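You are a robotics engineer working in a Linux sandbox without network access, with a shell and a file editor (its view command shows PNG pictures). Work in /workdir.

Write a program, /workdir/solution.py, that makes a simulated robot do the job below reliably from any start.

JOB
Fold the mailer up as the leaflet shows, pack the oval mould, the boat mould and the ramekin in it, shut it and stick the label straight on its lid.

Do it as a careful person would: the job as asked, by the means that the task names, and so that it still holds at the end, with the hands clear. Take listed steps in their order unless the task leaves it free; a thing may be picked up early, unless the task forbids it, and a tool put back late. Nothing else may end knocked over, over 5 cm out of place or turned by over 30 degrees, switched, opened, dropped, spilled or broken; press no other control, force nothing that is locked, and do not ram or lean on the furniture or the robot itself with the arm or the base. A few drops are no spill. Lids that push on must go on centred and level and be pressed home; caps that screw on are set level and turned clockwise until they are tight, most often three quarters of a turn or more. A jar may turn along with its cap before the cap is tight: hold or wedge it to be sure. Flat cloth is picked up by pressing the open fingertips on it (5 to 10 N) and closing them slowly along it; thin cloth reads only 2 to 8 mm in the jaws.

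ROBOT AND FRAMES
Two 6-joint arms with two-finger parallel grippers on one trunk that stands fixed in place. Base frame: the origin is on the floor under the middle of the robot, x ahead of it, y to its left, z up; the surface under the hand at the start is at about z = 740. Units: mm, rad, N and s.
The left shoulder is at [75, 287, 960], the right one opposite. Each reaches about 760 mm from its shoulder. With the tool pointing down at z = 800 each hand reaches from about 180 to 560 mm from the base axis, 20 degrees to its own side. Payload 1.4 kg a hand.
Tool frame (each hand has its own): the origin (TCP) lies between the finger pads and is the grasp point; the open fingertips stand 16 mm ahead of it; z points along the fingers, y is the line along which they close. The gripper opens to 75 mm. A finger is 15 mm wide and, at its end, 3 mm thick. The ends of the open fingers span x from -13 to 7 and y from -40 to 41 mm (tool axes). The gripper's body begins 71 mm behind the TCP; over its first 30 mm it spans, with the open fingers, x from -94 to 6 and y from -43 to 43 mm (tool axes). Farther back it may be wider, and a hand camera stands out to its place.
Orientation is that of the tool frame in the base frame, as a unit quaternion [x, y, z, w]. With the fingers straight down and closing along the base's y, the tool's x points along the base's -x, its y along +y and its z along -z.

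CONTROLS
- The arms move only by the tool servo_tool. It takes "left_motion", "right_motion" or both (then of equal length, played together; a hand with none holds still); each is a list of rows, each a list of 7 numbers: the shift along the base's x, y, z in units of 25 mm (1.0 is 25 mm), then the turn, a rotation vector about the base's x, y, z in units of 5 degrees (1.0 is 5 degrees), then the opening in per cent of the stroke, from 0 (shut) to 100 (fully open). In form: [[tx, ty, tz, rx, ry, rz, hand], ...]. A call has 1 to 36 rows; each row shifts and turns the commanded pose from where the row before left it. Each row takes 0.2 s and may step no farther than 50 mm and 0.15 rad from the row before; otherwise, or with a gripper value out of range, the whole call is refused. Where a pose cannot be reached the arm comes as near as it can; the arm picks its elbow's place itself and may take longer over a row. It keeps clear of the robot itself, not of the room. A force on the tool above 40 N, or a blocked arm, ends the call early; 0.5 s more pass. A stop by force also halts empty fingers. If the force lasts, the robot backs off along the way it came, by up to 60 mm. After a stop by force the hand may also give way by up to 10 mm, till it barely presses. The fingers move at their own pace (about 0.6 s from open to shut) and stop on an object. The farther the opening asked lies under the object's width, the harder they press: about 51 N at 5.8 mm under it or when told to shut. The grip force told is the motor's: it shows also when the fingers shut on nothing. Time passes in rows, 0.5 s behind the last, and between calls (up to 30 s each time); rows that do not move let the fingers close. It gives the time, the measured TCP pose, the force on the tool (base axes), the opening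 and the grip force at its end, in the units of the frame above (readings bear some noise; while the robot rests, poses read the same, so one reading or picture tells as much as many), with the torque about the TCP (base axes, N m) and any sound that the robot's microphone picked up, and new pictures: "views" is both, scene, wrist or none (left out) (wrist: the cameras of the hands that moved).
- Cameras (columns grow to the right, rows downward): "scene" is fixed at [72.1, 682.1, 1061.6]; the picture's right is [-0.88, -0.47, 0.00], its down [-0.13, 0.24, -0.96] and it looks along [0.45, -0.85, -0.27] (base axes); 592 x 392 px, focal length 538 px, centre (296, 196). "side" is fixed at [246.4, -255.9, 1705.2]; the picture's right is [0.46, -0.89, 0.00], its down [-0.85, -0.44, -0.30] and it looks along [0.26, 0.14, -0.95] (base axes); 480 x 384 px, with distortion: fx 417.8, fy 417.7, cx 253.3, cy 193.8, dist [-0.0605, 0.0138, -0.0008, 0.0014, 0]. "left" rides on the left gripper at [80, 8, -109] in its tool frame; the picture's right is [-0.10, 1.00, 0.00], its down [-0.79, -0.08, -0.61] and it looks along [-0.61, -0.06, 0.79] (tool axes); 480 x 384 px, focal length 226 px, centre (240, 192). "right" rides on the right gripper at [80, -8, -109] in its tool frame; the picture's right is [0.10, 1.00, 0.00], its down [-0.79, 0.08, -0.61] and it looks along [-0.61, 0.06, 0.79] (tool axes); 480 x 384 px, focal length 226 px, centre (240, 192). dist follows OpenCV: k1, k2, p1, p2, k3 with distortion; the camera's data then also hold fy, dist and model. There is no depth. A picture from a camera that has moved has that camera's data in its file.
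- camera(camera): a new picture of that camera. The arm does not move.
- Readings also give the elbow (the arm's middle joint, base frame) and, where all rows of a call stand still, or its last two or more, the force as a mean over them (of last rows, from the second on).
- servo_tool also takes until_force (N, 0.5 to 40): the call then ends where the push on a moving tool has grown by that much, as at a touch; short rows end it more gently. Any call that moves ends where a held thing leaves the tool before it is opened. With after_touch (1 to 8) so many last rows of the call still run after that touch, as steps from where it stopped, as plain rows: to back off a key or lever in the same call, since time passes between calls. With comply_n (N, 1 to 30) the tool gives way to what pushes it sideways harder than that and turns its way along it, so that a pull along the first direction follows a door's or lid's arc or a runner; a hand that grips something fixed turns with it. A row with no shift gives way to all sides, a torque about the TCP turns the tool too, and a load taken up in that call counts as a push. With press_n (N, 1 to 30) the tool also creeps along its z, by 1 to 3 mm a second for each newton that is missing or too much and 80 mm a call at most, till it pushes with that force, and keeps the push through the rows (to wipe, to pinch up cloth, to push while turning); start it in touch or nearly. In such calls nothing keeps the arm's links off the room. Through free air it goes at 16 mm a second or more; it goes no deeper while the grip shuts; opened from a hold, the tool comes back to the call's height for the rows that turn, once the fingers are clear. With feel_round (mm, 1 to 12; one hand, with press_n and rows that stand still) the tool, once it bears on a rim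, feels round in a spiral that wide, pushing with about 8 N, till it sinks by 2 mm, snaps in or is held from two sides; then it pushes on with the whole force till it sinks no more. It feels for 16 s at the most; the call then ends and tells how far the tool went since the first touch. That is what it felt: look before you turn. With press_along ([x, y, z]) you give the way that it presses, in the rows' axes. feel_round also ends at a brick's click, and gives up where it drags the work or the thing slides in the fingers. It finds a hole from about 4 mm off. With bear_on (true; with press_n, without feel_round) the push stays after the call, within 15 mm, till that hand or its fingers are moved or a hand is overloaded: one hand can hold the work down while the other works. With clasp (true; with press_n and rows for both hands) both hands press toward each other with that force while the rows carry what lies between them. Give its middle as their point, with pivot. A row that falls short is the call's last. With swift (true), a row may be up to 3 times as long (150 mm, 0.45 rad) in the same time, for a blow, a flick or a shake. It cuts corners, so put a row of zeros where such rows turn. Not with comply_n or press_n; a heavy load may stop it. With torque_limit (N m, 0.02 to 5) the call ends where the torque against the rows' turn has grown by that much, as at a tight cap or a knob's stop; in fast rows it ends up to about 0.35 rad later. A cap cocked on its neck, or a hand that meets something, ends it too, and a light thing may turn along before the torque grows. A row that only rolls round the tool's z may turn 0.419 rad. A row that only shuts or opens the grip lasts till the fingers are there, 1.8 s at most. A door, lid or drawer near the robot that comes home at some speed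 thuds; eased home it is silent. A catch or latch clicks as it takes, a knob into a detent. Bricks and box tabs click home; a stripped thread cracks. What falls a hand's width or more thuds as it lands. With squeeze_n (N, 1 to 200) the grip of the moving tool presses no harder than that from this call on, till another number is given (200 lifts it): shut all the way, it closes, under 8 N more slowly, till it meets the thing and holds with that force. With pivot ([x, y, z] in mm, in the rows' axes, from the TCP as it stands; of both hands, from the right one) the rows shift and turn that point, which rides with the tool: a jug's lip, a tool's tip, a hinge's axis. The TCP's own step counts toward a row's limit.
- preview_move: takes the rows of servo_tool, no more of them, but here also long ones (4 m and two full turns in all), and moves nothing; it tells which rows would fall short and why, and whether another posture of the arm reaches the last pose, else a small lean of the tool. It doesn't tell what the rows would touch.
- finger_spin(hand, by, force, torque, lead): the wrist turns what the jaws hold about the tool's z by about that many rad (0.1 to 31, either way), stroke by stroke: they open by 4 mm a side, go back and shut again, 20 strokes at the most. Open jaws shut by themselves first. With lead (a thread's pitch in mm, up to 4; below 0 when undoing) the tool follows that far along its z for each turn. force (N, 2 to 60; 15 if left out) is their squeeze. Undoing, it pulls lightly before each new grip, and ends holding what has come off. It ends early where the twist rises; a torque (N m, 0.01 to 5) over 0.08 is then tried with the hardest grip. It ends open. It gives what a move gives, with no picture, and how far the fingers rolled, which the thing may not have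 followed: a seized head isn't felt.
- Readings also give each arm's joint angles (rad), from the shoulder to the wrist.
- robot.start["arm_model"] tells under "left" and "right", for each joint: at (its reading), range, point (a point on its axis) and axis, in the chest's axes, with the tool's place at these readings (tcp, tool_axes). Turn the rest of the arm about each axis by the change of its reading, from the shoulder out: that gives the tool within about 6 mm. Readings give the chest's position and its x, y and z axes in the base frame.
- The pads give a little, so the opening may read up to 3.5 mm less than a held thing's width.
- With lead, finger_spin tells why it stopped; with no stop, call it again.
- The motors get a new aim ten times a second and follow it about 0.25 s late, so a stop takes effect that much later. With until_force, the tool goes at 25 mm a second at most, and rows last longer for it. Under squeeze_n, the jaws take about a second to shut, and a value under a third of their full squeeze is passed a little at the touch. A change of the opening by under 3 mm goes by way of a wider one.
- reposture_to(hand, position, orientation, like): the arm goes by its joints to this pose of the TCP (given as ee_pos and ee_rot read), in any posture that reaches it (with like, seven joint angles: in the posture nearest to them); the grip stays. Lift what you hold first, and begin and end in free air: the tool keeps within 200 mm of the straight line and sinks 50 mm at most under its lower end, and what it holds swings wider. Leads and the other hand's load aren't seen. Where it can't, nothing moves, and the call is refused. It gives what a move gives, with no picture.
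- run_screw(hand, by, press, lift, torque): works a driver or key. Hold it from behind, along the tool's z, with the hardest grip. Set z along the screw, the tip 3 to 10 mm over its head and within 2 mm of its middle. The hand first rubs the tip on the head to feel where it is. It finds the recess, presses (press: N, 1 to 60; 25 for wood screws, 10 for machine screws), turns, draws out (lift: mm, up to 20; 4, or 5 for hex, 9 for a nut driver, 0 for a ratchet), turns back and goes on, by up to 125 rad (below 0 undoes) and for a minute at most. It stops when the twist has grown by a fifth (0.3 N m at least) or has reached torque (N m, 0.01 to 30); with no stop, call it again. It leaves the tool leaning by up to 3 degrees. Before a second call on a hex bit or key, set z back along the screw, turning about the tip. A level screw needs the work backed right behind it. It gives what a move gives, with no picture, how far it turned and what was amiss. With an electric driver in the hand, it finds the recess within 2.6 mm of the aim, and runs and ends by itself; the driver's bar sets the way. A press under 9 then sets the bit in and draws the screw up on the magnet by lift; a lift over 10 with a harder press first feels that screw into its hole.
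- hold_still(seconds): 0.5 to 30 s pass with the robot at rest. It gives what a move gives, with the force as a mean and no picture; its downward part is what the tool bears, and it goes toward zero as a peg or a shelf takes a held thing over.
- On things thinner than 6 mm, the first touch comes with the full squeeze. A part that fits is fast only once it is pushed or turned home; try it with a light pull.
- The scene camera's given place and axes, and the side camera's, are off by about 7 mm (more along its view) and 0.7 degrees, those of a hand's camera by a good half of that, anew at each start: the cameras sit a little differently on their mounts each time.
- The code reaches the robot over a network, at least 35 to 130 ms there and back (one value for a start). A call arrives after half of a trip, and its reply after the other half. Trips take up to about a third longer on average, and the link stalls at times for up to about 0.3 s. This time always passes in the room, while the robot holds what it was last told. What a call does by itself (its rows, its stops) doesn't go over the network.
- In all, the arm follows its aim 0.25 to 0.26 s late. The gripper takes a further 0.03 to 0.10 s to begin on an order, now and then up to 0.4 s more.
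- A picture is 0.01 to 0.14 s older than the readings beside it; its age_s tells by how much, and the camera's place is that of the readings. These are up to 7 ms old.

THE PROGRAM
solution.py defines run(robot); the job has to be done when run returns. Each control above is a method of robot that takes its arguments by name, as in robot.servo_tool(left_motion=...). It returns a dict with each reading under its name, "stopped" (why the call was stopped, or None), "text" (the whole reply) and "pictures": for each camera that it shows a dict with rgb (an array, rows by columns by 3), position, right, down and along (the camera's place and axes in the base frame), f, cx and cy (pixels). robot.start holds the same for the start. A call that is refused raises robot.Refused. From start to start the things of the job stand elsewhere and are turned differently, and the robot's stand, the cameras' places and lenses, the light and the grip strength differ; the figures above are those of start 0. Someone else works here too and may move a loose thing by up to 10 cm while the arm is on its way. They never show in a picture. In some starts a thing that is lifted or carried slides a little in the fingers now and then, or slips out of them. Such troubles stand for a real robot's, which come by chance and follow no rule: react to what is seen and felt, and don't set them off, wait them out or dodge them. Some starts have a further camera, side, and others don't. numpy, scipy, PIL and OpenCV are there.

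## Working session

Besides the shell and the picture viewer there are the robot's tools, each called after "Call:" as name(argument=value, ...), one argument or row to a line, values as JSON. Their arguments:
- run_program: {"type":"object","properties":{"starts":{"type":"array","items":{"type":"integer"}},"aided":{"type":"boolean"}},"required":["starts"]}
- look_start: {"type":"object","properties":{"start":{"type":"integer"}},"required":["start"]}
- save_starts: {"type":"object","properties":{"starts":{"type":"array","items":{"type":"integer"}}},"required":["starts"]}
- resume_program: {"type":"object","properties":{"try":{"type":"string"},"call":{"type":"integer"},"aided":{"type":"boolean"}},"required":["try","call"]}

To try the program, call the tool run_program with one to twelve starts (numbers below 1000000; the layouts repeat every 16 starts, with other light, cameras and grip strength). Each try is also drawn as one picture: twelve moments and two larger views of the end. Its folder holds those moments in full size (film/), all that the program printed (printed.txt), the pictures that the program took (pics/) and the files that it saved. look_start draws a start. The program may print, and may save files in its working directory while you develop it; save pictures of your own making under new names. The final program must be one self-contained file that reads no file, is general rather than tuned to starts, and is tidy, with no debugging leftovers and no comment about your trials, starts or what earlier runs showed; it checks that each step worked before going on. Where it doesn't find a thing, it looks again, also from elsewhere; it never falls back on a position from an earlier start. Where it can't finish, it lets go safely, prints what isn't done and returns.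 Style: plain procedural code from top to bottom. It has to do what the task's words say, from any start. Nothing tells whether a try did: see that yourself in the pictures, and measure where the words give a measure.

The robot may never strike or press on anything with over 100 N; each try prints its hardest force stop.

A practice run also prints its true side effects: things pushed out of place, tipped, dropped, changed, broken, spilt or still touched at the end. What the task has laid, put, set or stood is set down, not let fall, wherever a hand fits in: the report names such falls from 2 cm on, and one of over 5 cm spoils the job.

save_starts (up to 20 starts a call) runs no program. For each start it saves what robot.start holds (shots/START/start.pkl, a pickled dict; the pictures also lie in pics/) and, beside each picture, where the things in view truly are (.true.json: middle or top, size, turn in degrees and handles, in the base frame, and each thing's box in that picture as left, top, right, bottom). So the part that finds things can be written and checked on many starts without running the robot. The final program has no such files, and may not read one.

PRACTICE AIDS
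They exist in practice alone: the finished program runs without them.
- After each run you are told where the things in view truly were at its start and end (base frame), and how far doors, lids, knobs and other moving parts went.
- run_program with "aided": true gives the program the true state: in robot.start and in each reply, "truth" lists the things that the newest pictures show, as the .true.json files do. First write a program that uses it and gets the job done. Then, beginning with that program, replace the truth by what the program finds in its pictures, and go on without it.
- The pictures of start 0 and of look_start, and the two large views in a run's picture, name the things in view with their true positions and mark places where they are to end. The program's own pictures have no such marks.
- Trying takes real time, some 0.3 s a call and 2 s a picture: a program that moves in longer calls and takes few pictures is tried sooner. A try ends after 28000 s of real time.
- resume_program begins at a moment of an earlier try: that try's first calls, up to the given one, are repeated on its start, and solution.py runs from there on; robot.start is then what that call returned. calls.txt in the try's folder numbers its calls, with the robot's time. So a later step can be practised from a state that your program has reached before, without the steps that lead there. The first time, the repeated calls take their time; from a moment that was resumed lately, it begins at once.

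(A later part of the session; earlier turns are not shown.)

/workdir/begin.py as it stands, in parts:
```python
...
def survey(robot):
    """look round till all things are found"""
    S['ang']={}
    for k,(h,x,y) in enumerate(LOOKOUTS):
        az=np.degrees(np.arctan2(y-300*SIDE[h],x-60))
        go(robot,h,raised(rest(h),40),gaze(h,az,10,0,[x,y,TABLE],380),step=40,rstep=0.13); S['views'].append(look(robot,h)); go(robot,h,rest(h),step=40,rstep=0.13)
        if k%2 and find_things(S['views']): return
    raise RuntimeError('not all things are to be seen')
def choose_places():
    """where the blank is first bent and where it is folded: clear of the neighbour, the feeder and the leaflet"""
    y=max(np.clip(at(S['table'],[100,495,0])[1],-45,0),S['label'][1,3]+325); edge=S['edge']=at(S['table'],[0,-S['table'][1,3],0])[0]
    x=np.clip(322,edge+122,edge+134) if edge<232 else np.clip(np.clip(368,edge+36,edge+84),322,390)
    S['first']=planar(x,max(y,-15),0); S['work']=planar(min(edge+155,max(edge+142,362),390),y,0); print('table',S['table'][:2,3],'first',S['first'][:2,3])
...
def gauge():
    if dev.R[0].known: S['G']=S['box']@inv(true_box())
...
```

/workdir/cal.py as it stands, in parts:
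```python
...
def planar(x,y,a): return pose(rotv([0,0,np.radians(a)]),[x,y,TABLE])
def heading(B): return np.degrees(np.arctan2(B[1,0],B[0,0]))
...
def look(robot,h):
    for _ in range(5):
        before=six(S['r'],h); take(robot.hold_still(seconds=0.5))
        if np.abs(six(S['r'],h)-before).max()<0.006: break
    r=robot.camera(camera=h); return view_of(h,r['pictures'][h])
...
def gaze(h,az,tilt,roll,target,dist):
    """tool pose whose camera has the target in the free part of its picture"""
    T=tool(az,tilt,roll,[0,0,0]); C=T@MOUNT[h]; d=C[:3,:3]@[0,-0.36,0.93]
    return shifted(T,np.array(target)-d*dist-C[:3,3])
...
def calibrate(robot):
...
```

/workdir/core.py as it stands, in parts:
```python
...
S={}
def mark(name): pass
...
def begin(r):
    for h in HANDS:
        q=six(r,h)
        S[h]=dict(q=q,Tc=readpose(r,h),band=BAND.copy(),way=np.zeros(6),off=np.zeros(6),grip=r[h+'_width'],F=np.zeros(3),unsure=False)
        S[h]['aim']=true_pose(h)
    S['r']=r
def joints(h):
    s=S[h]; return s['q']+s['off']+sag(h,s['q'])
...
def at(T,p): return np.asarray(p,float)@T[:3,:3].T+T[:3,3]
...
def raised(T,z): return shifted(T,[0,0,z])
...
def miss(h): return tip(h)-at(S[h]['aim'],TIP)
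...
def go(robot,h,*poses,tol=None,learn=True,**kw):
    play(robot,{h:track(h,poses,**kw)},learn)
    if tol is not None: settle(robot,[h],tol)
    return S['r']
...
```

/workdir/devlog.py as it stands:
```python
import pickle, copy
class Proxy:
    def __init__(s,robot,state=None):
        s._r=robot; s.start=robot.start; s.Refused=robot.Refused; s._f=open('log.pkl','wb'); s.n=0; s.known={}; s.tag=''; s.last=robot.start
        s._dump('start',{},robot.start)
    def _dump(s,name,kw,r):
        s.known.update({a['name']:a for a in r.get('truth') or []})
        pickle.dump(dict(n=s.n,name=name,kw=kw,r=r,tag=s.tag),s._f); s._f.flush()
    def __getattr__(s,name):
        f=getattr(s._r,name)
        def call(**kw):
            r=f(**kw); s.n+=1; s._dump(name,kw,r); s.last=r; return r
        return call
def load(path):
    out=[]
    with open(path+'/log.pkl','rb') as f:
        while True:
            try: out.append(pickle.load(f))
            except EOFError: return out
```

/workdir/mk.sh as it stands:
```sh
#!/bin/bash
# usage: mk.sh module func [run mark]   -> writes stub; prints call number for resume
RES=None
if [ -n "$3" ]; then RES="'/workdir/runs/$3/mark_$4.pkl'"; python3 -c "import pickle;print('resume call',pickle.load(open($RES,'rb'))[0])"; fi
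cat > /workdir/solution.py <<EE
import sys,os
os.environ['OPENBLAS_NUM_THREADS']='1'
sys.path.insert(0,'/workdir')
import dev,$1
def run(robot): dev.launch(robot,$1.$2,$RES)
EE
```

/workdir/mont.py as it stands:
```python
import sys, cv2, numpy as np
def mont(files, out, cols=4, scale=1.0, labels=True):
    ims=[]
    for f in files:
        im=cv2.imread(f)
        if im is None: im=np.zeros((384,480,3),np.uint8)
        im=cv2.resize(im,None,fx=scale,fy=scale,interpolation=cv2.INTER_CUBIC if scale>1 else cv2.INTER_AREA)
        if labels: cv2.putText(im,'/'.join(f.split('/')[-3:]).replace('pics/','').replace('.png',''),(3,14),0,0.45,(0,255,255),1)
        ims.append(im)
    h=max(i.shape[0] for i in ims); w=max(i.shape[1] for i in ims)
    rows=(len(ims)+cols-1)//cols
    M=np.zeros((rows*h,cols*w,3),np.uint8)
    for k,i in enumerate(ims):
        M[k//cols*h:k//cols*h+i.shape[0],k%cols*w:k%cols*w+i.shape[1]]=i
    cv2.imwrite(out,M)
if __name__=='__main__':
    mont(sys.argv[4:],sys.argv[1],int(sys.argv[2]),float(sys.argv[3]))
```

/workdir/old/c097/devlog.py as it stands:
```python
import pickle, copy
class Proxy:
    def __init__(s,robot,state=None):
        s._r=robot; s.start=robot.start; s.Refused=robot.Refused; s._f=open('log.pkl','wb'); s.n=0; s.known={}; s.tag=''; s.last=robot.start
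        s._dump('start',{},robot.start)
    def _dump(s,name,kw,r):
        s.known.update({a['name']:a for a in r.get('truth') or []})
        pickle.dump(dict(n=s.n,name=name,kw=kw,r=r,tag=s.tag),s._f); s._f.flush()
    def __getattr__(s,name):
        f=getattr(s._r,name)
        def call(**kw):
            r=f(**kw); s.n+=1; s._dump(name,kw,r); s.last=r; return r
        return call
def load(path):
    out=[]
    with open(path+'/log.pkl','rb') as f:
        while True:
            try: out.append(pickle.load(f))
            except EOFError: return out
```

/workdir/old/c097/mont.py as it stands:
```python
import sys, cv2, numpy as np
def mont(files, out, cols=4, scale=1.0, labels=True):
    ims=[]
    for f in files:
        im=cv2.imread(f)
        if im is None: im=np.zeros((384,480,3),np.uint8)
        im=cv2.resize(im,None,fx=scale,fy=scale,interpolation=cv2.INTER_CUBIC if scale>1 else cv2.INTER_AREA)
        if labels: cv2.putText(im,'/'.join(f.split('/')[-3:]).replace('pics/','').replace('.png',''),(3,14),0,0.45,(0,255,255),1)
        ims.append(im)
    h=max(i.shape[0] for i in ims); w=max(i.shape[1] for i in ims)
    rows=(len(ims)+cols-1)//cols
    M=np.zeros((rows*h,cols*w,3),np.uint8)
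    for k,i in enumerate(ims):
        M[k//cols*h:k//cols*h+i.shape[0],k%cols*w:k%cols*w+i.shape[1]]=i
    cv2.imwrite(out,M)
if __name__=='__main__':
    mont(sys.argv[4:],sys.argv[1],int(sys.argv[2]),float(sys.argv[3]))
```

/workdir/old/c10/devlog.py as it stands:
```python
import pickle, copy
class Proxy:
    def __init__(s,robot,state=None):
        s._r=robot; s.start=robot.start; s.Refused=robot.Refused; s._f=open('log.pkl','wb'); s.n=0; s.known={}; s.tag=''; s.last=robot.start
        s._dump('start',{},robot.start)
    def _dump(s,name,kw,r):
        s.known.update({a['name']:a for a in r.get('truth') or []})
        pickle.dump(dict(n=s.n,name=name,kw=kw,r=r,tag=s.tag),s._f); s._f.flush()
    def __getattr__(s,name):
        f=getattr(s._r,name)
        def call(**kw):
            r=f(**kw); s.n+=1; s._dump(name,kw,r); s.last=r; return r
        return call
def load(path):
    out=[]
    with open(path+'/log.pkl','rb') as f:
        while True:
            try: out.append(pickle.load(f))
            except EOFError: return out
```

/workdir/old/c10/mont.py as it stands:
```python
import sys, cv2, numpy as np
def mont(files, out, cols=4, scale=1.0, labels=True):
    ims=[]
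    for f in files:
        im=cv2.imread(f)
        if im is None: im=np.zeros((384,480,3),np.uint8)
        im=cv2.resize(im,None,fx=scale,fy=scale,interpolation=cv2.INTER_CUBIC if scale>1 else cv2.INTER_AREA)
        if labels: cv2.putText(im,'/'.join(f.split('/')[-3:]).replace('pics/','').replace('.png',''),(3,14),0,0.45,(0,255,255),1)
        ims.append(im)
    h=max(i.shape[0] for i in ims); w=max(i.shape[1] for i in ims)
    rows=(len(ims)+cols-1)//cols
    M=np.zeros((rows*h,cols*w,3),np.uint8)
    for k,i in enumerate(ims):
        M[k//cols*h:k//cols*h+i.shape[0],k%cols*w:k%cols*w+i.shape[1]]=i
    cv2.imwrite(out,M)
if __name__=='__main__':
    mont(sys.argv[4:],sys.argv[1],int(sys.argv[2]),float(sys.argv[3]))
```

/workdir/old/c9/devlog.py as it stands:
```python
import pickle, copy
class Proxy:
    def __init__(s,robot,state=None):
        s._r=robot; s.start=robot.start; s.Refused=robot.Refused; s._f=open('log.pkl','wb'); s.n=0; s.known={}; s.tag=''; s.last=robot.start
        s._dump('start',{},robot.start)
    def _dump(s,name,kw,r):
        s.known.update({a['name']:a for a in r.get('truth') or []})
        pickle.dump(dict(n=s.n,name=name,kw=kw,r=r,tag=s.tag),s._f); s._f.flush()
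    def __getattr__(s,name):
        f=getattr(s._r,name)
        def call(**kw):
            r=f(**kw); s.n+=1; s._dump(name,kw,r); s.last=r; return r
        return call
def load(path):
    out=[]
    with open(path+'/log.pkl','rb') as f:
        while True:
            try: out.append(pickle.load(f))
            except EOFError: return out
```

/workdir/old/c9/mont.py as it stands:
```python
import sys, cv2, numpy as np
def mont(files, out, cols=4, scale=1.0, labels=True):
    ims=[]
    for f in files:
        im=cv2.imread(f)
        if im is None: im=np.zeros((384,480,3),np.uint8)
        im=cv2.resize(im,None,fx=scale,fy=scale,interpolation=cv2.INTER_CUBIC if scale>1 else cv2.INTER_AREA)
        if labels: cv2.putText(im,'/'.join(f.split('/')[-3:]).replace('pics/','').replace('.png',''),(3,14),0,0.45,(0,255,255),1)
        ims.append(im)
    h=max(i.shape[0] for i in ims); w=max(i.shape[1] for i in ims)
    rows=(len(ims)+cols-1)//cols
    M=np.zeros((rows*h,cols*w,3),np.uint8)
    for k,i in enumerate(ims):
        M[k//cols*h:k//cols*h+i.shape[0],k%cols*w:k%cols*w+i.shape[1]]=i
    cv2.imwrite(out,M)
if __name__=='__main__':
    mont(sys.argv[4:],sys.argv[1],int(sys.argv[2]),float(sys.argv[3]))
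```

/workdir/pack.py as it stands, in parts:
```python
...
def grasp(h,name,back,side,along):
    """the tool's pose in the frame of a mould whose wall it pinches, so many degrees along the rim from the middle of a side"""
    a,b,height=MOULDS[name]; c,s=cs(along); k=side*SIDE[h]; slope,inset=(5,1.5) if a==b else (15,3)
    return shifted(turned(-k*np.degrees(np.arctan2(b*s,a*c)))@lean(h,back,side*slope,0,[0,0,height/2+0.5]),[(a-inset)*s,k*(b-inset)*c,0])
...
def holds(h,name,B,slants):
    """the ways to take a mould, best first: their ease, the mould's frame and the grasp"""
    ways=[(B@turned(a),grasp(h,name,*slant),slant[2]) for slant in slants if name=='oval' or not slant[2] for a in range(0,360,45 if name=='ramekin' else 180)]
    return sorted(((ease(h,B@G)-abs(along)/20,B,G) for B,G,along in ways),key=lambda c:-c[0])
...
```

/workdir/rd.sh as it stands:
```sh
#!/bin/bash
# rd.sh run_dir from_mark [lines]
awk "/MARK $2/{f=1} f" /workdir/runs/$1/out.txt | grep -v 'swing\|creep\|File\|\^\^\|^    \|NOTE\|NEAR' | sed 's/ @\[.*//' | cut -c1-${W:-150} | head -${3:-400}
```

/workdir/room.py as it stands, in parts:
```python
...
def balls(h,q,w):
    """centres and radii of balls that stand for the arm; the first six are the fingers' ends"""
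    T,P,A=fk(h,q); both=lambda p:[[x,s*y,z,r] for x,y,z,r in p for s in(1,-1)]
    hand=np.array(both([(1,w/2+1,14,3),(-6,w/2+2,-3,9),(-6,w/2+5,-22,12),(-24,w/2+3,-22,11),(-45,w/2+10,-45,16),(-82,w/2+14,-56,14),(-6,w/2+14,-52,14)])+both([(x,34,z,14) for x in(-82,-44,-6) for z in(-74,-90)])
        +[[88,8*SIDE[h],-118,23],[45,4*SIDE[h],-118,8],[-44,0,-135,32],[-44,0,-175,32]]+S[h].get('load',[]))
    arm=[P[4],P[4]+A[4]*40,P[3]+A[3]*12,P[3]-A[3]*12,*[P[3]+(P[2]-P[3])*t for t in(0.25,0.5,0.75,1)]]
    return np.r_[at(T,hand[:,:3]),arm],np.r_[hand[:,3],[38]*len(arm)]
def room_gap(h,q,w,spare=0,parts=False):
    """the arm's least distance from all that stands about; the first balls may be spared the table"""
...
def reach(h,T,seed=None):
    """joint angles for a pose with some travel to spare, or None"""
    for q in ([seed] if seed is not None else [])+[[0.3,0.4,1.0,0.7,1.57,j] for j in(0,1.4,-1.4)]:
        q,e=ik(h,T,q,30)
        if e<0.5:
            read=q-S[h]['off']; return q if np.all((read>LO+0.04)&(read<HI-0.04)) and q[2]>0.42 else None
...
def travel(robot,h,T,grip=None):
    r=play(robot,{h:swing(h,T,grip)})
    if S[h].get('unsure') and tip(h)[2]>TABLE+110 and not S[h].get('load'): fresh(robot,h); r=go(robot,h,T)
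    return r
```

```bash
cd /workdir && ls runs/106_start56 | grep -v obs | tr '\n' ' '; ls runs/10[346]*/mark* runs/10[346]*/log.pkl 2>/dev/null | head -20; ls -la pics/S*.pkl | head -20; df -h /workdir | tail -1; grep -h "NOTE\|STOP" runs/10[346]_*/out.txt | cut -d' ' -f2- | sed 's/[0-9.]\+/N/g' | cut -c1-130 | sort | uniq -c | sort -rn | head -20
```

```text
calls.txt film.png held.pkl held.png out.txt printed.txt solution.py stuck.pkl stuck.png runs/106_start63/log.pkl
-rw-r--r-- 1 agent agent 405510 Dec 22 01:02 pics/S0.pkl
-rw-r--r-- 1 agent agent 405510 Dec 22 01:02 pics/S12.pkl
-rw-r--r-- 1 agent agent 405510 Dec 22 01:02 pics/S15.pkl
-rw-r--r-- 1 agent agent 405510 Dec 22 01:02 pics/S3.pkl
-rw-r--r-- 1 agent agent 405510 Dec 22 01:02 pics/S4.pkl
-rw-r--r-- 1 agent agent 405510 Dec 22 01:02 pics/S6.pkl
-rw-r--r-- 1 agent agent 405510 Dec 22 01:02 pics/S8.pkl
-rw-r--r-- 1 agent agent 405510 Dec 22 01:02 pics/S9.pkl
/dev/vda        252G  6.0G   76G   8% /
     34 STOP stopped in row N (right hand): the held thing left the tool; the commanded pose is now the
     31 STOP stopped in row N (left hand): the held thing left the tool; the commanded pose is now the 
     15 NOTE left row N (row N: the arm would meet the other arm; short by N mm and N rad)
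      8 STOP stopped in row N (right hand): the arm was blocked; the commanded pose is now the measured
      7 NOTE right row N (row N: the arm would meet the other arm; short by N mm and N rad)
      4 STOP stopped in row N (right hand): the force on the tool passed its limit at N N (the reading
      4 STOP stopped in row N (left hand): the force on the tool passed its limit at N N (the readings
      1 NOTE right row N (row N: the arm would meet the robot's body; short by N mm and N rad)
```

```bash
cd /workdir && grep "STOP.*blocked\|robot's body" runs/10[346]_*/out.txt | cut -c1-150; cat > t32.py <<'EE'
import pickle,builtins
from job import *
S.update(pickle.load(open('pics/S8.pkl','rb'))); S['ang']={}; S['wanted']='oval'; S['standing']=True; S['box']=planar(395,-24,1)
print(S['table'][:2,3],S['label'][:3,3],heading(S['label']),{n:(B[:2,3],heading(B)) for n,B in S['moulds'].items()})
B=planar(318,-394,25)
for e,B_,G in holds(R,'oval',B,SEATS['oval'][3]):
    q=reach(R,B_@G); print(e,heading(B_),q if q is None else (np.degrees(q),room_gap(R,q,28,6,True)))
EE
python3 t32.py
```

```text
runs/103_start39/out.txt:637 STOP stopped in row 3 (right hand): the arm was blocked; the commanded pose is now the measured
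runs/103_start39/out.txt:651 STOP stopped in row 2 (right hand): the arm was blocked; the commanded pose is now the measured
runs/103_start39/out.txt:652 STOP stopped in row 5 (right hand): the arm was blocked; the commanded pose is now the measured
runs/103_start39/out.txt:653 STOP stopped in row 6 (right hand): the arm was blocked; the commanded pose is now the measured
runs/103_start39/out.txt:654 STOP stopped in row 6 (right hand): the arm was blocked; the commanded pose is now the measured
runs/103_start39/out.txt:655 STOP stopped in row 8 (right hand): the arm was blocked; the commanded pose is now the measured
runs/103_start39/out.txt:656 STOP stopped in row 6 (right hand): the arm was blocked; the commanded pose is now the measured
runs/103_start39/out.txt:657 STOP stopped in row 6 (right hand): the arm was blocked; the commanded pose is now the measured
runs/104_start45/out.txt:371 NOTE right row 2 (row 2: the arm would meet the robot's body; short by 6.0 mm and 0.0 rad)
[ 199.9 -533.4] [ 445.6 -363.8  814. ] 19.01819815075313 {'ramekin': (array([417.2, 115. ]), np.float64(-7.005704634315019)), 'boat': (array([507.2, 167.7]), np.float64(35.38973638591474)), 'oval': (array([ 278.8, -424.6]), np.float64(23.71580487811715))}
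12.937054860779387 25.000000000000004 (array([-39.9,  26.4, 131.5,  17.7,  51.6, -58.5]), {'stand': 51, 'wall': 19, 'table': 39, 'leaflet': 231, 'neighbour': 620, 'ramekin': 497, 'boat': 555, 'box': 283, 'lid': 259, 'feeder': 58})
-1000.0 -155.0 None
```

```bash
cd /workdir && grep -B6 -A3 "^637 STOP" runs/103_start39/out.txt | cut -c1-150; cat > x2.py <<'EE'
from job import *
def run(robot):
    S.clear(); begin(robot.start); calibrate(robot); survey(robot); choose_places(); gauge(); mark('cal')
    S['wanted']='oval'; G=grasp(R,'oval',36,1,0); print(S['table'][:2,3],heading(S['table']))
    travel(robot,R,raised(planar(318,-370,25)@G,90),28)
    for y in(-370,-380,-388,-394,-400,-406):
        for z in(60,28):
            go(robot,R,raised(planar(318,y,25)@G,z),step=6); print(y,z,miss(R),S['r']['right_ft_force'],room_gap(R,joints(R),28,6,True)['wall'],S['r']['right_elbow'])
        if np.linalg.norm(miss(R))>6 or S['r']['stopped']: break
    for c in('side','scene'): cv2.imwrite(c+'.png',robot.camera(camera=c)['pictures'][c]['rgb'][...,::-1])
    c,r=balls(R,joints(R),28); p=at(inv(S['table']),c); print((p[:,1]+15-r).round())
    go(robot,L,gaze(L,-90,70,0,[260,-480,900],420),step=40); v=look(robot,L); cv2.imwrite('left.png',v['rgb'][...,::-1]); pickle.dump((v,joints(R),S['table']),open('left.pkl','wb'))
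EE
./mk.sh x2 run; grep -n "def gaze" -A4 cal.py
```

```text
632 tip [ -2.8 -12.  123.3] [ 15.3  -8.  121.8] N 3.4 lag 12.4 flap=55 @[377.0, 29.0, 741.0] 0 t0
632 2.5 [ 15.3  -8.  121.8] [-57.5  -8.7 140.3] 75.1 flap=55.2 lid=28.7 back~85.4 [-4.6 87.5 57.5]  @[377.0, 29.0, 741.0] 0 t0
633 (array([ -2.8, -12. , 123.3]), array([0., 0., 0.])) [ 44.   -7.1 130.3] [ -6.3  -8.8 137.4] 50.8 flap=108.5 lid=-6.8 back=91.3 [-9.  87.1 57.6] ba
634 (array([ -2.8, -12. , 123.3]), array([-2. ,  0. ,  0.2])) [ 43.4  -5.2 130.5] [ -7.1  -6.9 137.8] 51.0 flap=107.7 lid=-6.3 back=91.3 [-9.  87.1 57
635 (array([ -2.8, -12. , 123.3]), array([-4. ,  0. ,  0.4])) [ 42.1  -4.9 130.3] [ -8.5  -6.6 138. ] 51.2 flap=107.1 lid=-5.9 back=91.3 [-9.  87.1 57
636 (array([ -2.8, -12. , 123.3]), array([-6. ,  0. ,  0.5])) [ 31.3  -5.4 129.9] [-19.3  -7.2 128.9] 50.7 flap=108.7 lid=2.4 back=91.3 [-9.5 86.9 57.
637 STOP stopped in row 3 (right hand): the arm was blocked; the commanded pose is now the measured
638 STOP stopped in row 1 (left hand): the held thing left the tool; the commanded pose is now the 
638 (array([ -2.8, -12. , 123.3]), array([-7.9,  0. ,  1.1])) [ 38.4  -5.9 132.8] [-11.2  -8.6 130.6] 49.8 flap=111.7 lid=0.0 back=91.3 [-7.7 84.3 63.
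639 (array([ -2.8, -12. , 123.3]), array([-7.9,  0. ,  1.4])) [-73.7  -7.1 110.9] [-119.7   -4.9  128.1] 49.1 flap=114.2 lid=-4.9 back=91.3 [-12.4  85
116:def gaze(h,az,tilt,roll,target,dist):
117-    """tool pose whose camera has the target in the free part of its picture"""
118-    T=tool(az,tilt,roll,[0,0,0]); C=T@MOUNT[h]; d=C[:3,:3]@[0,-0.36,0.93]
119-    return shifted(T,np.array(target)-d*dist-C[:3,3])
120-def rest(h): return tool(-20*SIDE[h],15,0,[330,230*SIDE[h],930])
```

Call:
run_program(
  starts=[56],
  aided=true,
)

```text
start 56: the program ran to its end; ended at 76 s after 52 calls; force stops 0; side effects: none; picture: runs/107_start56/film.png
truly, at the start (base frame, mm): mailer middle [275.0, -117.0, 741.0], turned -90.0 degrees; oval mould middle [281.0, -426.0, 749.0], turned -66.0 degrees; mailer inside top [279.0, -117.0, 743.0], turned -90.0 degrees; boat mould middle [511.0, 170.0, 748.0], turned 128.0 degrees; ramekin middle [419.0, 116.0, 751.0], turned -2.0 degrees; label middle [448.0, -364.0, 815.0], turned -71.0 degrees; mailer left outer wall middle [275.0, 1.0, 741.0], turned to -0.0 degrees (shut 90.0, open 0.0); mailer right wall top middle [276.0, -267.0, 741.0], turned to -0.0 degrees (shut 90.0, open 0.0); mailer right outer wall middle [276.0, -234.0, 741.0], turned to -0.0 degrees (shut 90.0, open 0.0); mailer left wall top middle [275.0, 33.0, 741.0], turned to -0.0 degrees (shut 90.0, open 0.0); mailer right inner wall middle [276.0, -298.0, 741.0], turned to -0.0 degrees (shut 90.0, open 0.0); mailer right back ear middle [355.0, -224.0, 741.0], turned to 0.0 degrees (shut 90.0, open 0.0); mailer left inner wall middle [275.0, 65.0, 741.0], turned to -0.0 degrees (shut 90.0, open 0.0); mailer left front ear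 middle [196.0, -10.0, 741.0], turned to -0.0 degrees (shut 90.0, open 0.0); mailer left back ear middle [354.0, -9.0, 741.0], turned to 0.0 degrees (shut 90.0, open 0.0); mailer right front ear middle [197.0, -225.0, 741.0], turned to -0.0 degrees (shut 90.0, open 0.0)
truly, at the end (base frame, mm): mailer middle [275.0, -117.0, 741.0], turned -90.0 degrees; oval mould middle [281.0, -426.0, 749.0], turned -66.0 degrees; mailer inside top [279.0, -117.0, 743.0], turned -90.0 degrees; boat mould middle [511.0, 170.0, 748.0], turned 128.0 degrees; ramekin middle [419.0, 116.0, 751.0], turned -2.0 degrees; label middle [448.0, -364.0, 815.0], turned -71.0 degrees; mailer right inner wall middle [276.0, -298.0, 741.0], turned to -0.0 degrees (shut 90.0, open 0.0); mailer right wall top middle [276.0, -267.0, 741.0], turned to -0.0 degrees (shut 90.0, open 0.0); label feeder middle [490.0, -349.0, 777.0], turned -71.0 degrees; mailer right outer wall middle [276.0, -234.0, 741.0], turned to -0.0 degrees (shut 90.0, open 0.0); mailer right back ear middle [355.0, -224.0, 741.0], turned to 0.0 degrees (shut 90.0, open 0.0); mailer right lid wing middle [436.0, -214.0, 741.0], turned to 0.0 degrees (shut 90.0, open 0.0); mailer right front ear middle [197.0, -225.0, 741.0], turned to -0.0 degrees (shut 90.0, open 0.0); mailer front wall middle [195.0, -117.0, 741.0], turned to -0.0 degrees (shut 90.0, open 0.0); mailer back wall middle [356.0, -116.0, 741.0], turned to -0.0 degrees (shut 90.0, open 0.0); mailer lid middle [435.0, -116.0, 741.0], turned to -0.0 degrees (shut 90.0, open 0.0)
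truly, parts that move: mailer left outer wall turns from 90 (shut) to 0 (open) degrees: -0 at the start, -0 to -0 on the way, -0 at the end; mailer right wall top turns from 90 (shut) to 0 (open) degrees: -0 at the start, -0 to -0 on the way, -0 at the end; mailer right outer wall turns from 90 (shut) to 0 (open) degrees: -0 at the start, -0 to -0 on the way, -0 at the end; mailer left wall top turns from 90 (shut) to 0 (open) degrees: -0 at the start, -0 to -0 on the way, -0 at the end; mailer right inner wall turns from 90 (shut) to 0 (open) degrees: -0 at the start, -0 to -0 on the way, -0 at the end; mailer right back ear turns from 90 (shut) to 0 (open) degrees: 0 at the start, 0 to 0 on the way, 0 at the end; mailer left inner wall turns from 90 (shut) to 0 (open) degrees: -0 at the start, -0 to -0 on the way, -0 at the end; mailer left front ear turns from 90 (shut) to 0 (open) degrees: -0 at the start, -0 to -0 on the way, -0 at the end
```

```bash
cd /workdir && cut -c1-200 runs/107_start56/out.txt | tail -32; ls runs/107_start56; python3 mont.py pics/m.png 2 1 runs/107_start56/left.png runs/107_start56/scene.png
```

```text
34 cal 12 [('l', 133, 0.8, 0.6), ('r', 213, 0.86, 0.5), ('l', 84, 0.94, 1.1), ('r', 108, 0.94, 0.4), ('l', 149, 0.76, 1.0), ('l', 163, 0.84, 0.8), ('l', 137, 0.73, 0.7), ('l', 131, 0.77, 0.6), ('r', 1
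42 found ramekin 0.9614450481206678
42 found boat 0.9032019879012724
42 found oval 0.8786391767553728
42 table [ 200.9 -534. ] first [325.3 -15. ]
42 MARK cal
42 [ 200.9 -534. ] -0.25
42 swing right [0, 0, 0] 23 [151, 38]
44 -370 60 [-0.8  0.8 -0.7] [-0.9, 0.9, 2.4] 45 [127.9, -351.6, 1215.1]
45 -370 28 [ 0.5 -0.1  0.3] [-0.1, -1.0, 2.2] 45 [146.5, -363.2, 1211.2]
46 -380 60 [-4.8  7.8 -3. ] [2.1, 2.1, -3.2] 36 [132.5, -353.1, 1213.8]
47 -380 28 [6.4 1.3 3.5] [0.4, 2.7, 3.4] 38 [148.5, -364.0, 1207.2]
49 [158. 132. 147. 119. 139. 106. 142. 112. 138.  96. 147.  98. 131.  83. 144.  85. 137.  78. 136.  76. 129.  69. 127.  68. 120.  61.  41.  69.  61.  44.  42.  65.  57.  38.  73.  98. 123. 148.]
52 MARK end
52 END real 63 cpu 12 sim None
calls.txt
film
film.png
left.pkl
left.png
log.pkl
mark_cal.pkl
mark_end.pkl
out.txt
pics
printed.txt
scene.png
side.png
solution.py
```

View /workdir/pics/m.png

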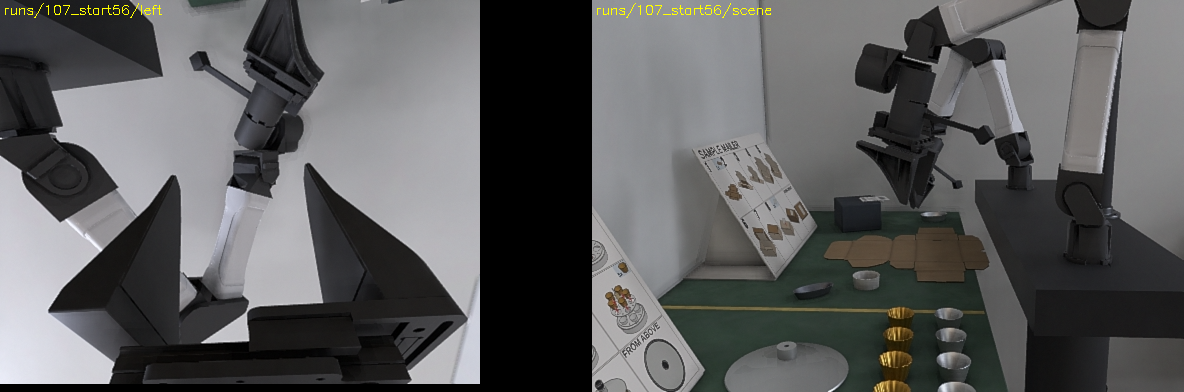

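```bash
cd /workdir && python3 - <<'EE'
import devlog,numpy as np
np.set_printoptions(precision=2,suppress=True,linewidth=200)
L=devlog.load('runs/107_start56')
for e in L[42:48]:
    print(e['n'],len(e['kw'].get('right_motion',[])),e['r']['time_s'],np.degrees(e['r']['right_joint angles']),e['r']['stopped'],[k for k in e['r'] if 'reach' in k])
print(L[47]['r']['text'][:1200])
EE
```

```text
42 0 54.0 [ 14.61  -1.6    0.   113.1   54.49  88.29  -6.07] None []
43 9 63.1 [-36.1    9.11   0.   128.29  36.38  51.91 -54.77] None []
44 6 64.9 [-36.1   13.81   0.   131.61  28.71  51.51 -54.49] None []
45 7 66.9 [-36.1   19.48   0.   133.73  20.8   51.51 -54.6 ] None []
46 7 68.9 [-37.01  15.58   0.   129.49  31.91  51.51 -56.09] None []
47 7 70.9 [-36.9   20.     0.   131.89  21.89  51.11 -56.61] None []
time_s: 70.9
left_ee_pos: [324.0, 233.0, 948.4]
left_ee_rot: [0.179, 0.976, -0.035, 0.118]
left_ft_force: [4.0, -0.2, 1.7]
left_moment: [0.11, 0.04, 0.07]
left_width: 74.9
left_grip_force: 0.2
left_joint angles: [0.234, -0.049, 0.0, 1.986, 0.963, 1.513, -0.122]
left_elbow: [66.4, 298.3, 1224.3]
right_ee_pos: [328.5, -406.8, 792.4]
right_ee_rot: [-0.179, 0.925, 0.191, 0.276]
right_ft_force: [0.4, 2.7, 3.4]
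right_moment: [-0.03, 0.04, -0.01]
right_width: 28.3
right_grip_force: 0.1
right_joint angles: [-0.644, 0.349, 0.0, 2.302, 0.382, 0.892, -0.988]
right_elbow: [148.5, -364.0, 1207.2]
right joints allow a turn about the tool's z of: [3.316, -1.047]
the right forearm leant on something, up to 21 N
chest position: [-0.1, 0.2, 960.0]
chest axes: [[1.0, 0.0, 0.0], [0.0, 1.0, -0.0002], [0.0, 0.0002, 1.0]]
```

```bash
cd /workdir && for s in 56 61 65 67; do echo == $s; grep -E "felt|closed|strip \[" runs/106_start$s/out.txt | cut -c1-130; done; sed -n '560,645p' runs/105_start61/calls.txt | awk '{printf "%s:%s:%s ", $1,$2-p,substr($4,1,1); p=$2}'; echo; n=$(grep "MARK wingR" runs/106_start61/out.txt | cut -d' ' -f1); echo wingR $n; sed -n "$((n-6)),$((n+40))p" runs/106_start61/calls.txt | awk '{printf "%s:%s:%s ", $1,$2-p,substr($4,1,1); p=$2}'; python3 - <<'EE'
import devlog
L=devlog.load('runs/106_start63')
for e in L:
    for l in e['r'].get('text','').split('\n'):
        if 'lean' in l: print(e['n'],l)
EE
```

```text
== 56
568 felt [ 3.4 82.  53.4] lid=-4 @[385.0, -33.0, 741.0] -1 t0
569 closed [ 3.4 84.1 64.2] 8.0  @[385.0, -38.0, 741.0] 0 t0
570 strip [ 3.5 84.2 59.5] 8.6  @[385.0, -38.0, 741.0] 0 t0
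571 strip [ 1.4 85.6 55.3] [-3.1, 5.7, 24.9] Linner=85 Ltop=94 @[385.0, -38.0, 741.0] 0 t0
== 61
593 felt [-0.8 84.4 51.7] lid=-0 @[399.0, 24.0, 741.0] 0 t0
594 closed [-0.4 84.  63.5] 8.2  @[400.0, 19.0, 741.0] 0 t0
595 strip [-1.4 85.4 60. ] 8.7  @[400.0, 19.0, 741.0] 0 t0
596 strip [-4.7 85.7 55.5] [0.2, 3.1, 24.7] Linner=85 Ltop=94 @[400.0, 18.0, 741.0] 0 t0
== 65
589 felt [ 0.6 81.9 51.5]  @[409.0, 6.0, 741.0] 3 t0
590 closed [ 0.5 84.  62.7] 8.2  @[409.0, 0.0, 741.0] 3 t0
591 strip [ 0.7 83.4 60.1] 8.5  @[409.0, 0.0, 741.0] 3 t0
592 strip [-1.8 84.9 55. ] [-4.1, 3.9, 26.4]  @[409.0, 0.0, 741.0] 3 t0
== 67
598 felt [ 3.  83.5 54.2]  @[397.0, -42.0, 741.0] -2 t0
599 closed [ 3.  84.1 64.6] 8.0 lid=-1 @[397.0, -48.0, 741.0] -2 t0
600 strip [ 2.3 83.8 60.4] 8.3  @[397.0, -48.0, 741.0] -2 t0
601 strip [-0.  84.4 56. ] [-2.8, 5.0, 23.4] Linner=85 Ltop=94 @[397.0, -48.0, 741.0] -2 t0
560:1003.2:s 561:0.9:s 562:1.9:s 563:1.1:h 564:0.1:c 565:2.4:s 566:0.8:s 567:3.6:s 568:1:s 569:0.9:s 570:1.6:s 571:1.4:s 572:1.2:s 573:1.8:s 574:1.3:s 575:1.4:s 576:1.3:s 577:1.3:s 578:2.3:s 579:3.2:s 580:2.3:s 581:1.9:s 582:1.1:h 583:0.2:c 584:4:s 585:3.8:s 586:1.9:s 587:0.9:s 588:1.9:s 589:1.1:h 590:0.1:c 591:3.7:s 592:3.8:s 593:2.8:s 594:0.9:s 595:2.1:s 596:1.3:h 597:0.1:c 598:2.4:s 599:0.9:s 600:3.5:s 601:1.7:s 602:1.4:s 603:1.3:s 604:1.7:s 605:1.3:s 606:1.8:s 607:1.5:s 608:1.7:s 609:2.2:s 610:3.1:s 611:2.2:s 612:2.1:s 613:1.2:h 614:0.2:c 615:2.3:s 616:3.7:s 617:1.8:s 618:1.8:s 619:1.2:h 620:0.1:c 621:3.8:s 622:3.9:s 623:0.8:s 624:0.9:s 625:0.8:s 626:0.9:s 627:2.2:s 628:1.1:s 629:1.5:s 630:1.8:s 631:0.9:s 632:1.9:s 633:1.1:h 634:0.2:c 635:3.1:s 636:1.2:h 637:0.1:c 638:3.7:s 639:1.2:h 640:0.1:c 641:4:s 642:2.3:s 643:2.3:s 644:1.9:s 
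wingR 585
579:1073.9:s 580:3.2:s 581:2.3:s 582:1.9:s 583:1.1:h 584:0.2:c 585:4.3:s 586:3.7:s 587:1.8:s 588:2.1:s 589:1.2:h 590:0.1:c 591:4.4:s 592:4:s 593:2.3:s 594:1:s 595:1.5:s 596:1.9:s 597:0.9:s 598:2.1:s 599:1.1:h 600:0.1:c 601:3.9:s 602:2.7:s 603:2.5:s 604:0.9:s 605:0.8:s 606:3.2:s 607:3.4:s 608:3.3:s 609:2.7:s 610:3:s 611:2.3:s 612:2.6:s 613:1.8:s 614:1.1:h 615:0.2:c 616:3.6:s 617:2.7:s 618:3.2:s 619:0.8:s 620:0.9:s 621:2.3:s 622:1.9:s 623:1.9:s 624:1.6:s 625:1:s 
```

View /workdir/runs/105_start61/film.png

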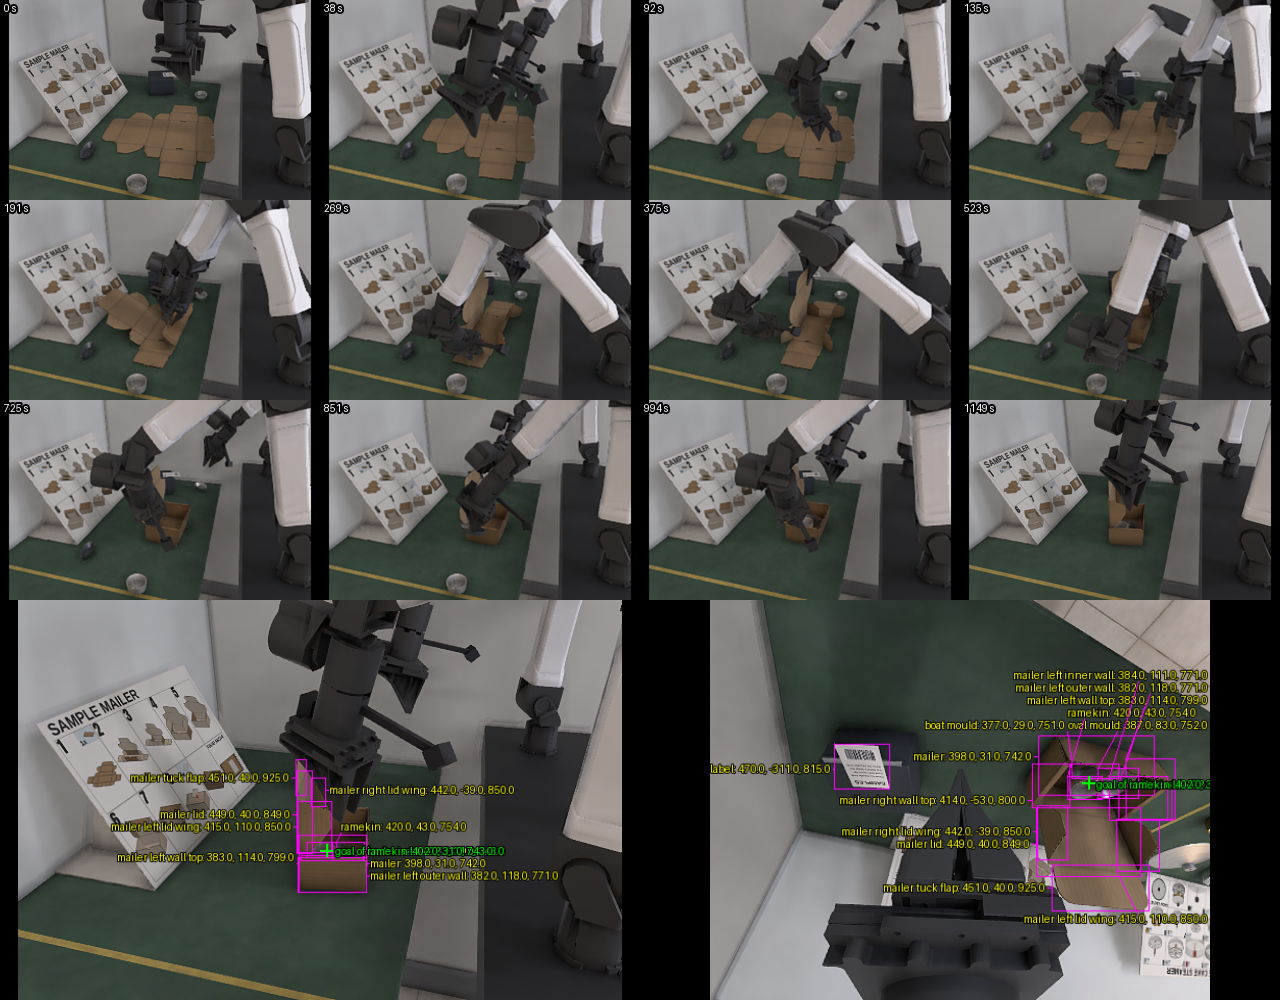

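```bash
cd /workdir && f(){ sed -n "$2,$3p" runs/$1/calls.txt | awk '{if(p)printf "%s%s ", (NR%10==0?"["$1"]":""), (substr($4,1,1)=="s"?$2-p:substr($4,1,1)); p=$2}'; echo; }; echo 105_67; f 105_start67 590 790; echo 106_67; grep "MARK wingR\|MARK strip\|MARK flap\|MARK shut" runs/106_start67/out.txt | tr '\n' ' '; f 106_start67 585 665; echo 105_65; f 105_start65 255 350;  grep "MARK raisedL\|MARK sideL" runs/106_start65/out.txt | tr '\n' ' '; f 106_start65 255 310; W=150 ./rd.sh 106_start65 raisedL 16
```

```text
105_67
2.3 0.8 1.6 1.6 2.7 2.8 0.8 1.8 [599]h c 4 3.6 1 0.8 0.8 0.8 3 1 [609]1.8 h c 2.1 0.8 3.4 1.7 1.6 1.4 1.8 [619]1.2 1.2 1.5 1.7 2.1 3.2 2.3 1.8 h c [629]3.4 3.6 1.8 1 1.8 h c 3.6 3.7 2.8 [639]0.8 1.9 h c 3.3 0.8 3.4 0.8 0.8 0.9 [649]0.8 1.7 1.2 1.7 1.2 1.7 1.9 2.1 3 2.5 [659]2 h c 3.8 3.7 1.6 2 h c 3.9 [669]3.9 0.8 2.2 1 1.5 1.8 0.8 2 h c [679]3.6 2.5 2.4 0.8 0.9 0.7 0.8 2.9 3.2 3.3 [689]2.4 2.9 2 2.4 1.8 h c 3.6 2.6 3.1 [699]0.8 0.8 0.8 0.8 2.2 1.9 1.8 1.4 1 1.6 [709]2 1.9 1 1 2.3 1.8 1.1 1 1.2 1.9 [719]2.8 2 1.8 4.1 2.8 2.5 2.2 1.9 h c [729]4.2 1.6 2 h c 3.7 1.6 2 h c [739]3.6 3.9 0.8 0.8 0.8 2.2 1 1.4 1.8 1 [749]1.8 h c 4.3 2.4 3.1 0.8 0.8 0.8 0.8 [759]2.3 1.8 1.8 1.5 1 1 1.4 1 1 2 [769]1.9 1.9 1.1 1.9 1 1 1.4 1 1.1 1.9 [779]1 1.1 2.9 2 1.9 4 2.7 2.4 2.5 2 [789]h c 
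106_67
588 MARK wingR 606 MARK strip 620 MARK flap 656 MARK shut h c 3.8 3.8 1.8 1.9 h h [594]c 4 3.9 0.8 2.2 1 1.5 1.8 0.8 1.9 [604]h c 3.3 2.5 2.5 0.8 2.7 3.2 3.1 2.7 [614]2.9 2 2.5 1.8 h c 4 2.7 3.1 0.8 [624]2.2 1.9 1.8 1 1.5 1 1 1.5 1 1 [634]1.5 1.9 1.4 1.1 1 1.9 1.4 1.1 1 1.4 [644]1 1.1 2.7 2.1 1.8 4.3 2.7 2.5 2.2 1.8 [654]h c 4.3 5.4 h h c 5.8 1.7 h [664]c 1.4 
105_65
c 2.3 3.6 0.8 1 0.9 0.8 4.4 [264]2.1 2.9 2.5 1.8 h c 2.4 4.1 3.7 2.8 [274]4.7 2.7 2.5 1.9 h c 3.6 4.9 4.3 4.8 [284]3.5 2.3 0.8 1.3 1.4 1.2 1.1 1 1.6 1 [294]1 1.1 1.7 1.5 1.1 1 1.4 1.3 0.8 1.1 [304]1.3 1.1 1.5 1.1 1.5 1.1 1.4 1.1 1.6 1 [314]1.6 1.1 1.5 1.1 1 1.1 1.7 1.1 1.5 1.2 [324]1.4 1 1.4 1.2 1.3 1.6 1.5 1.3 1.6 1.2 [334]1 1.1 1.4 1.7 1.6 1 1.6 1.2 2.2 3.9 [344]1.8 1.5 2.1 1.5 2.1 2.7 3.9 
262 MARK raisedL 284 MARK sideL 4.8 2.2 2.3 1.9 h c 2.5 5 [264]4.5 4.8 3.4 2.4 0.8 1.3 1 1.3 1.3 1.1 [274]1 1.1 1.7 3.9 1.7 1.9 2.3 1.9 h c [284]4.2 3.4 2.6 0.9 1.9 h c 4.1 3.6 0.8 [294]0.9 1.1 0.8 2.7 0.9 1.9 h c 2.1 4.1 [304]3.7 2.8 4.9 2.3 2.3 1.8 h 
262 MARK raisedL
263 under [ -4.2 195.5  26.6] Linner=1 Louter=28 Ltop=1 front=87
264 side [ -8.1  96.  105.4] front=87.3 back~87.4 lid~0.7 Linner=5 Louter=82 Ltop=6
265 over [-8.  39.  61.1] [-7.  36.7 63.4] Lfear=89 Linner=12 Louter=90 Ltop=84
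266 down [ 3.8 51.6 30.6] 33.0 0.3 [] Ltop=98.5 Linner=47.1 Linner=47 Ltop=98
267 tuck [ 5.8 70.8 28.9] 11.1 7.2 [] Ltop=69.6 Linner=106.6 Linner=107 Ltop=70
269 (9.7, 10.3) [ 5.5 72.3 25.6] 10.5 6.2 [] Ltop=70.5 Linner=107.2 
273 (9.7, 9.8) [-3.9 74.3 11.3] 9.8 1.7 ['click'] Ltop=82.5 Linner=97.9 Linner=98 Ltop=82
276 off [-8.5 75.1 72.4] 24.9 0.1 ['click'] Ltop=80.2 Linner=99.0 Ltop=80
277 seat [-2.3 57.6 49.6] ['click'] Linner=85 Ltop=94
278 off ['click'] 
283 obs left 0.59 moved [ 2.  -1.8] -0.4 err [-1.6  3.6] 0.1  outerL=92 topL=91 innerL=90 fearL=88 bearL=82
284 MARK sideL
290 obs left 0.64 moved [-3.  -0.3] -0.2 err [-1.6  3.1] -0.1 
297 grip [-53.8  45.8  29.1] 2.1 
301 obs right 0.71 moved [-1.4  7.6] -0.5 err [0.5 0.5] -0.6  topL~80
```

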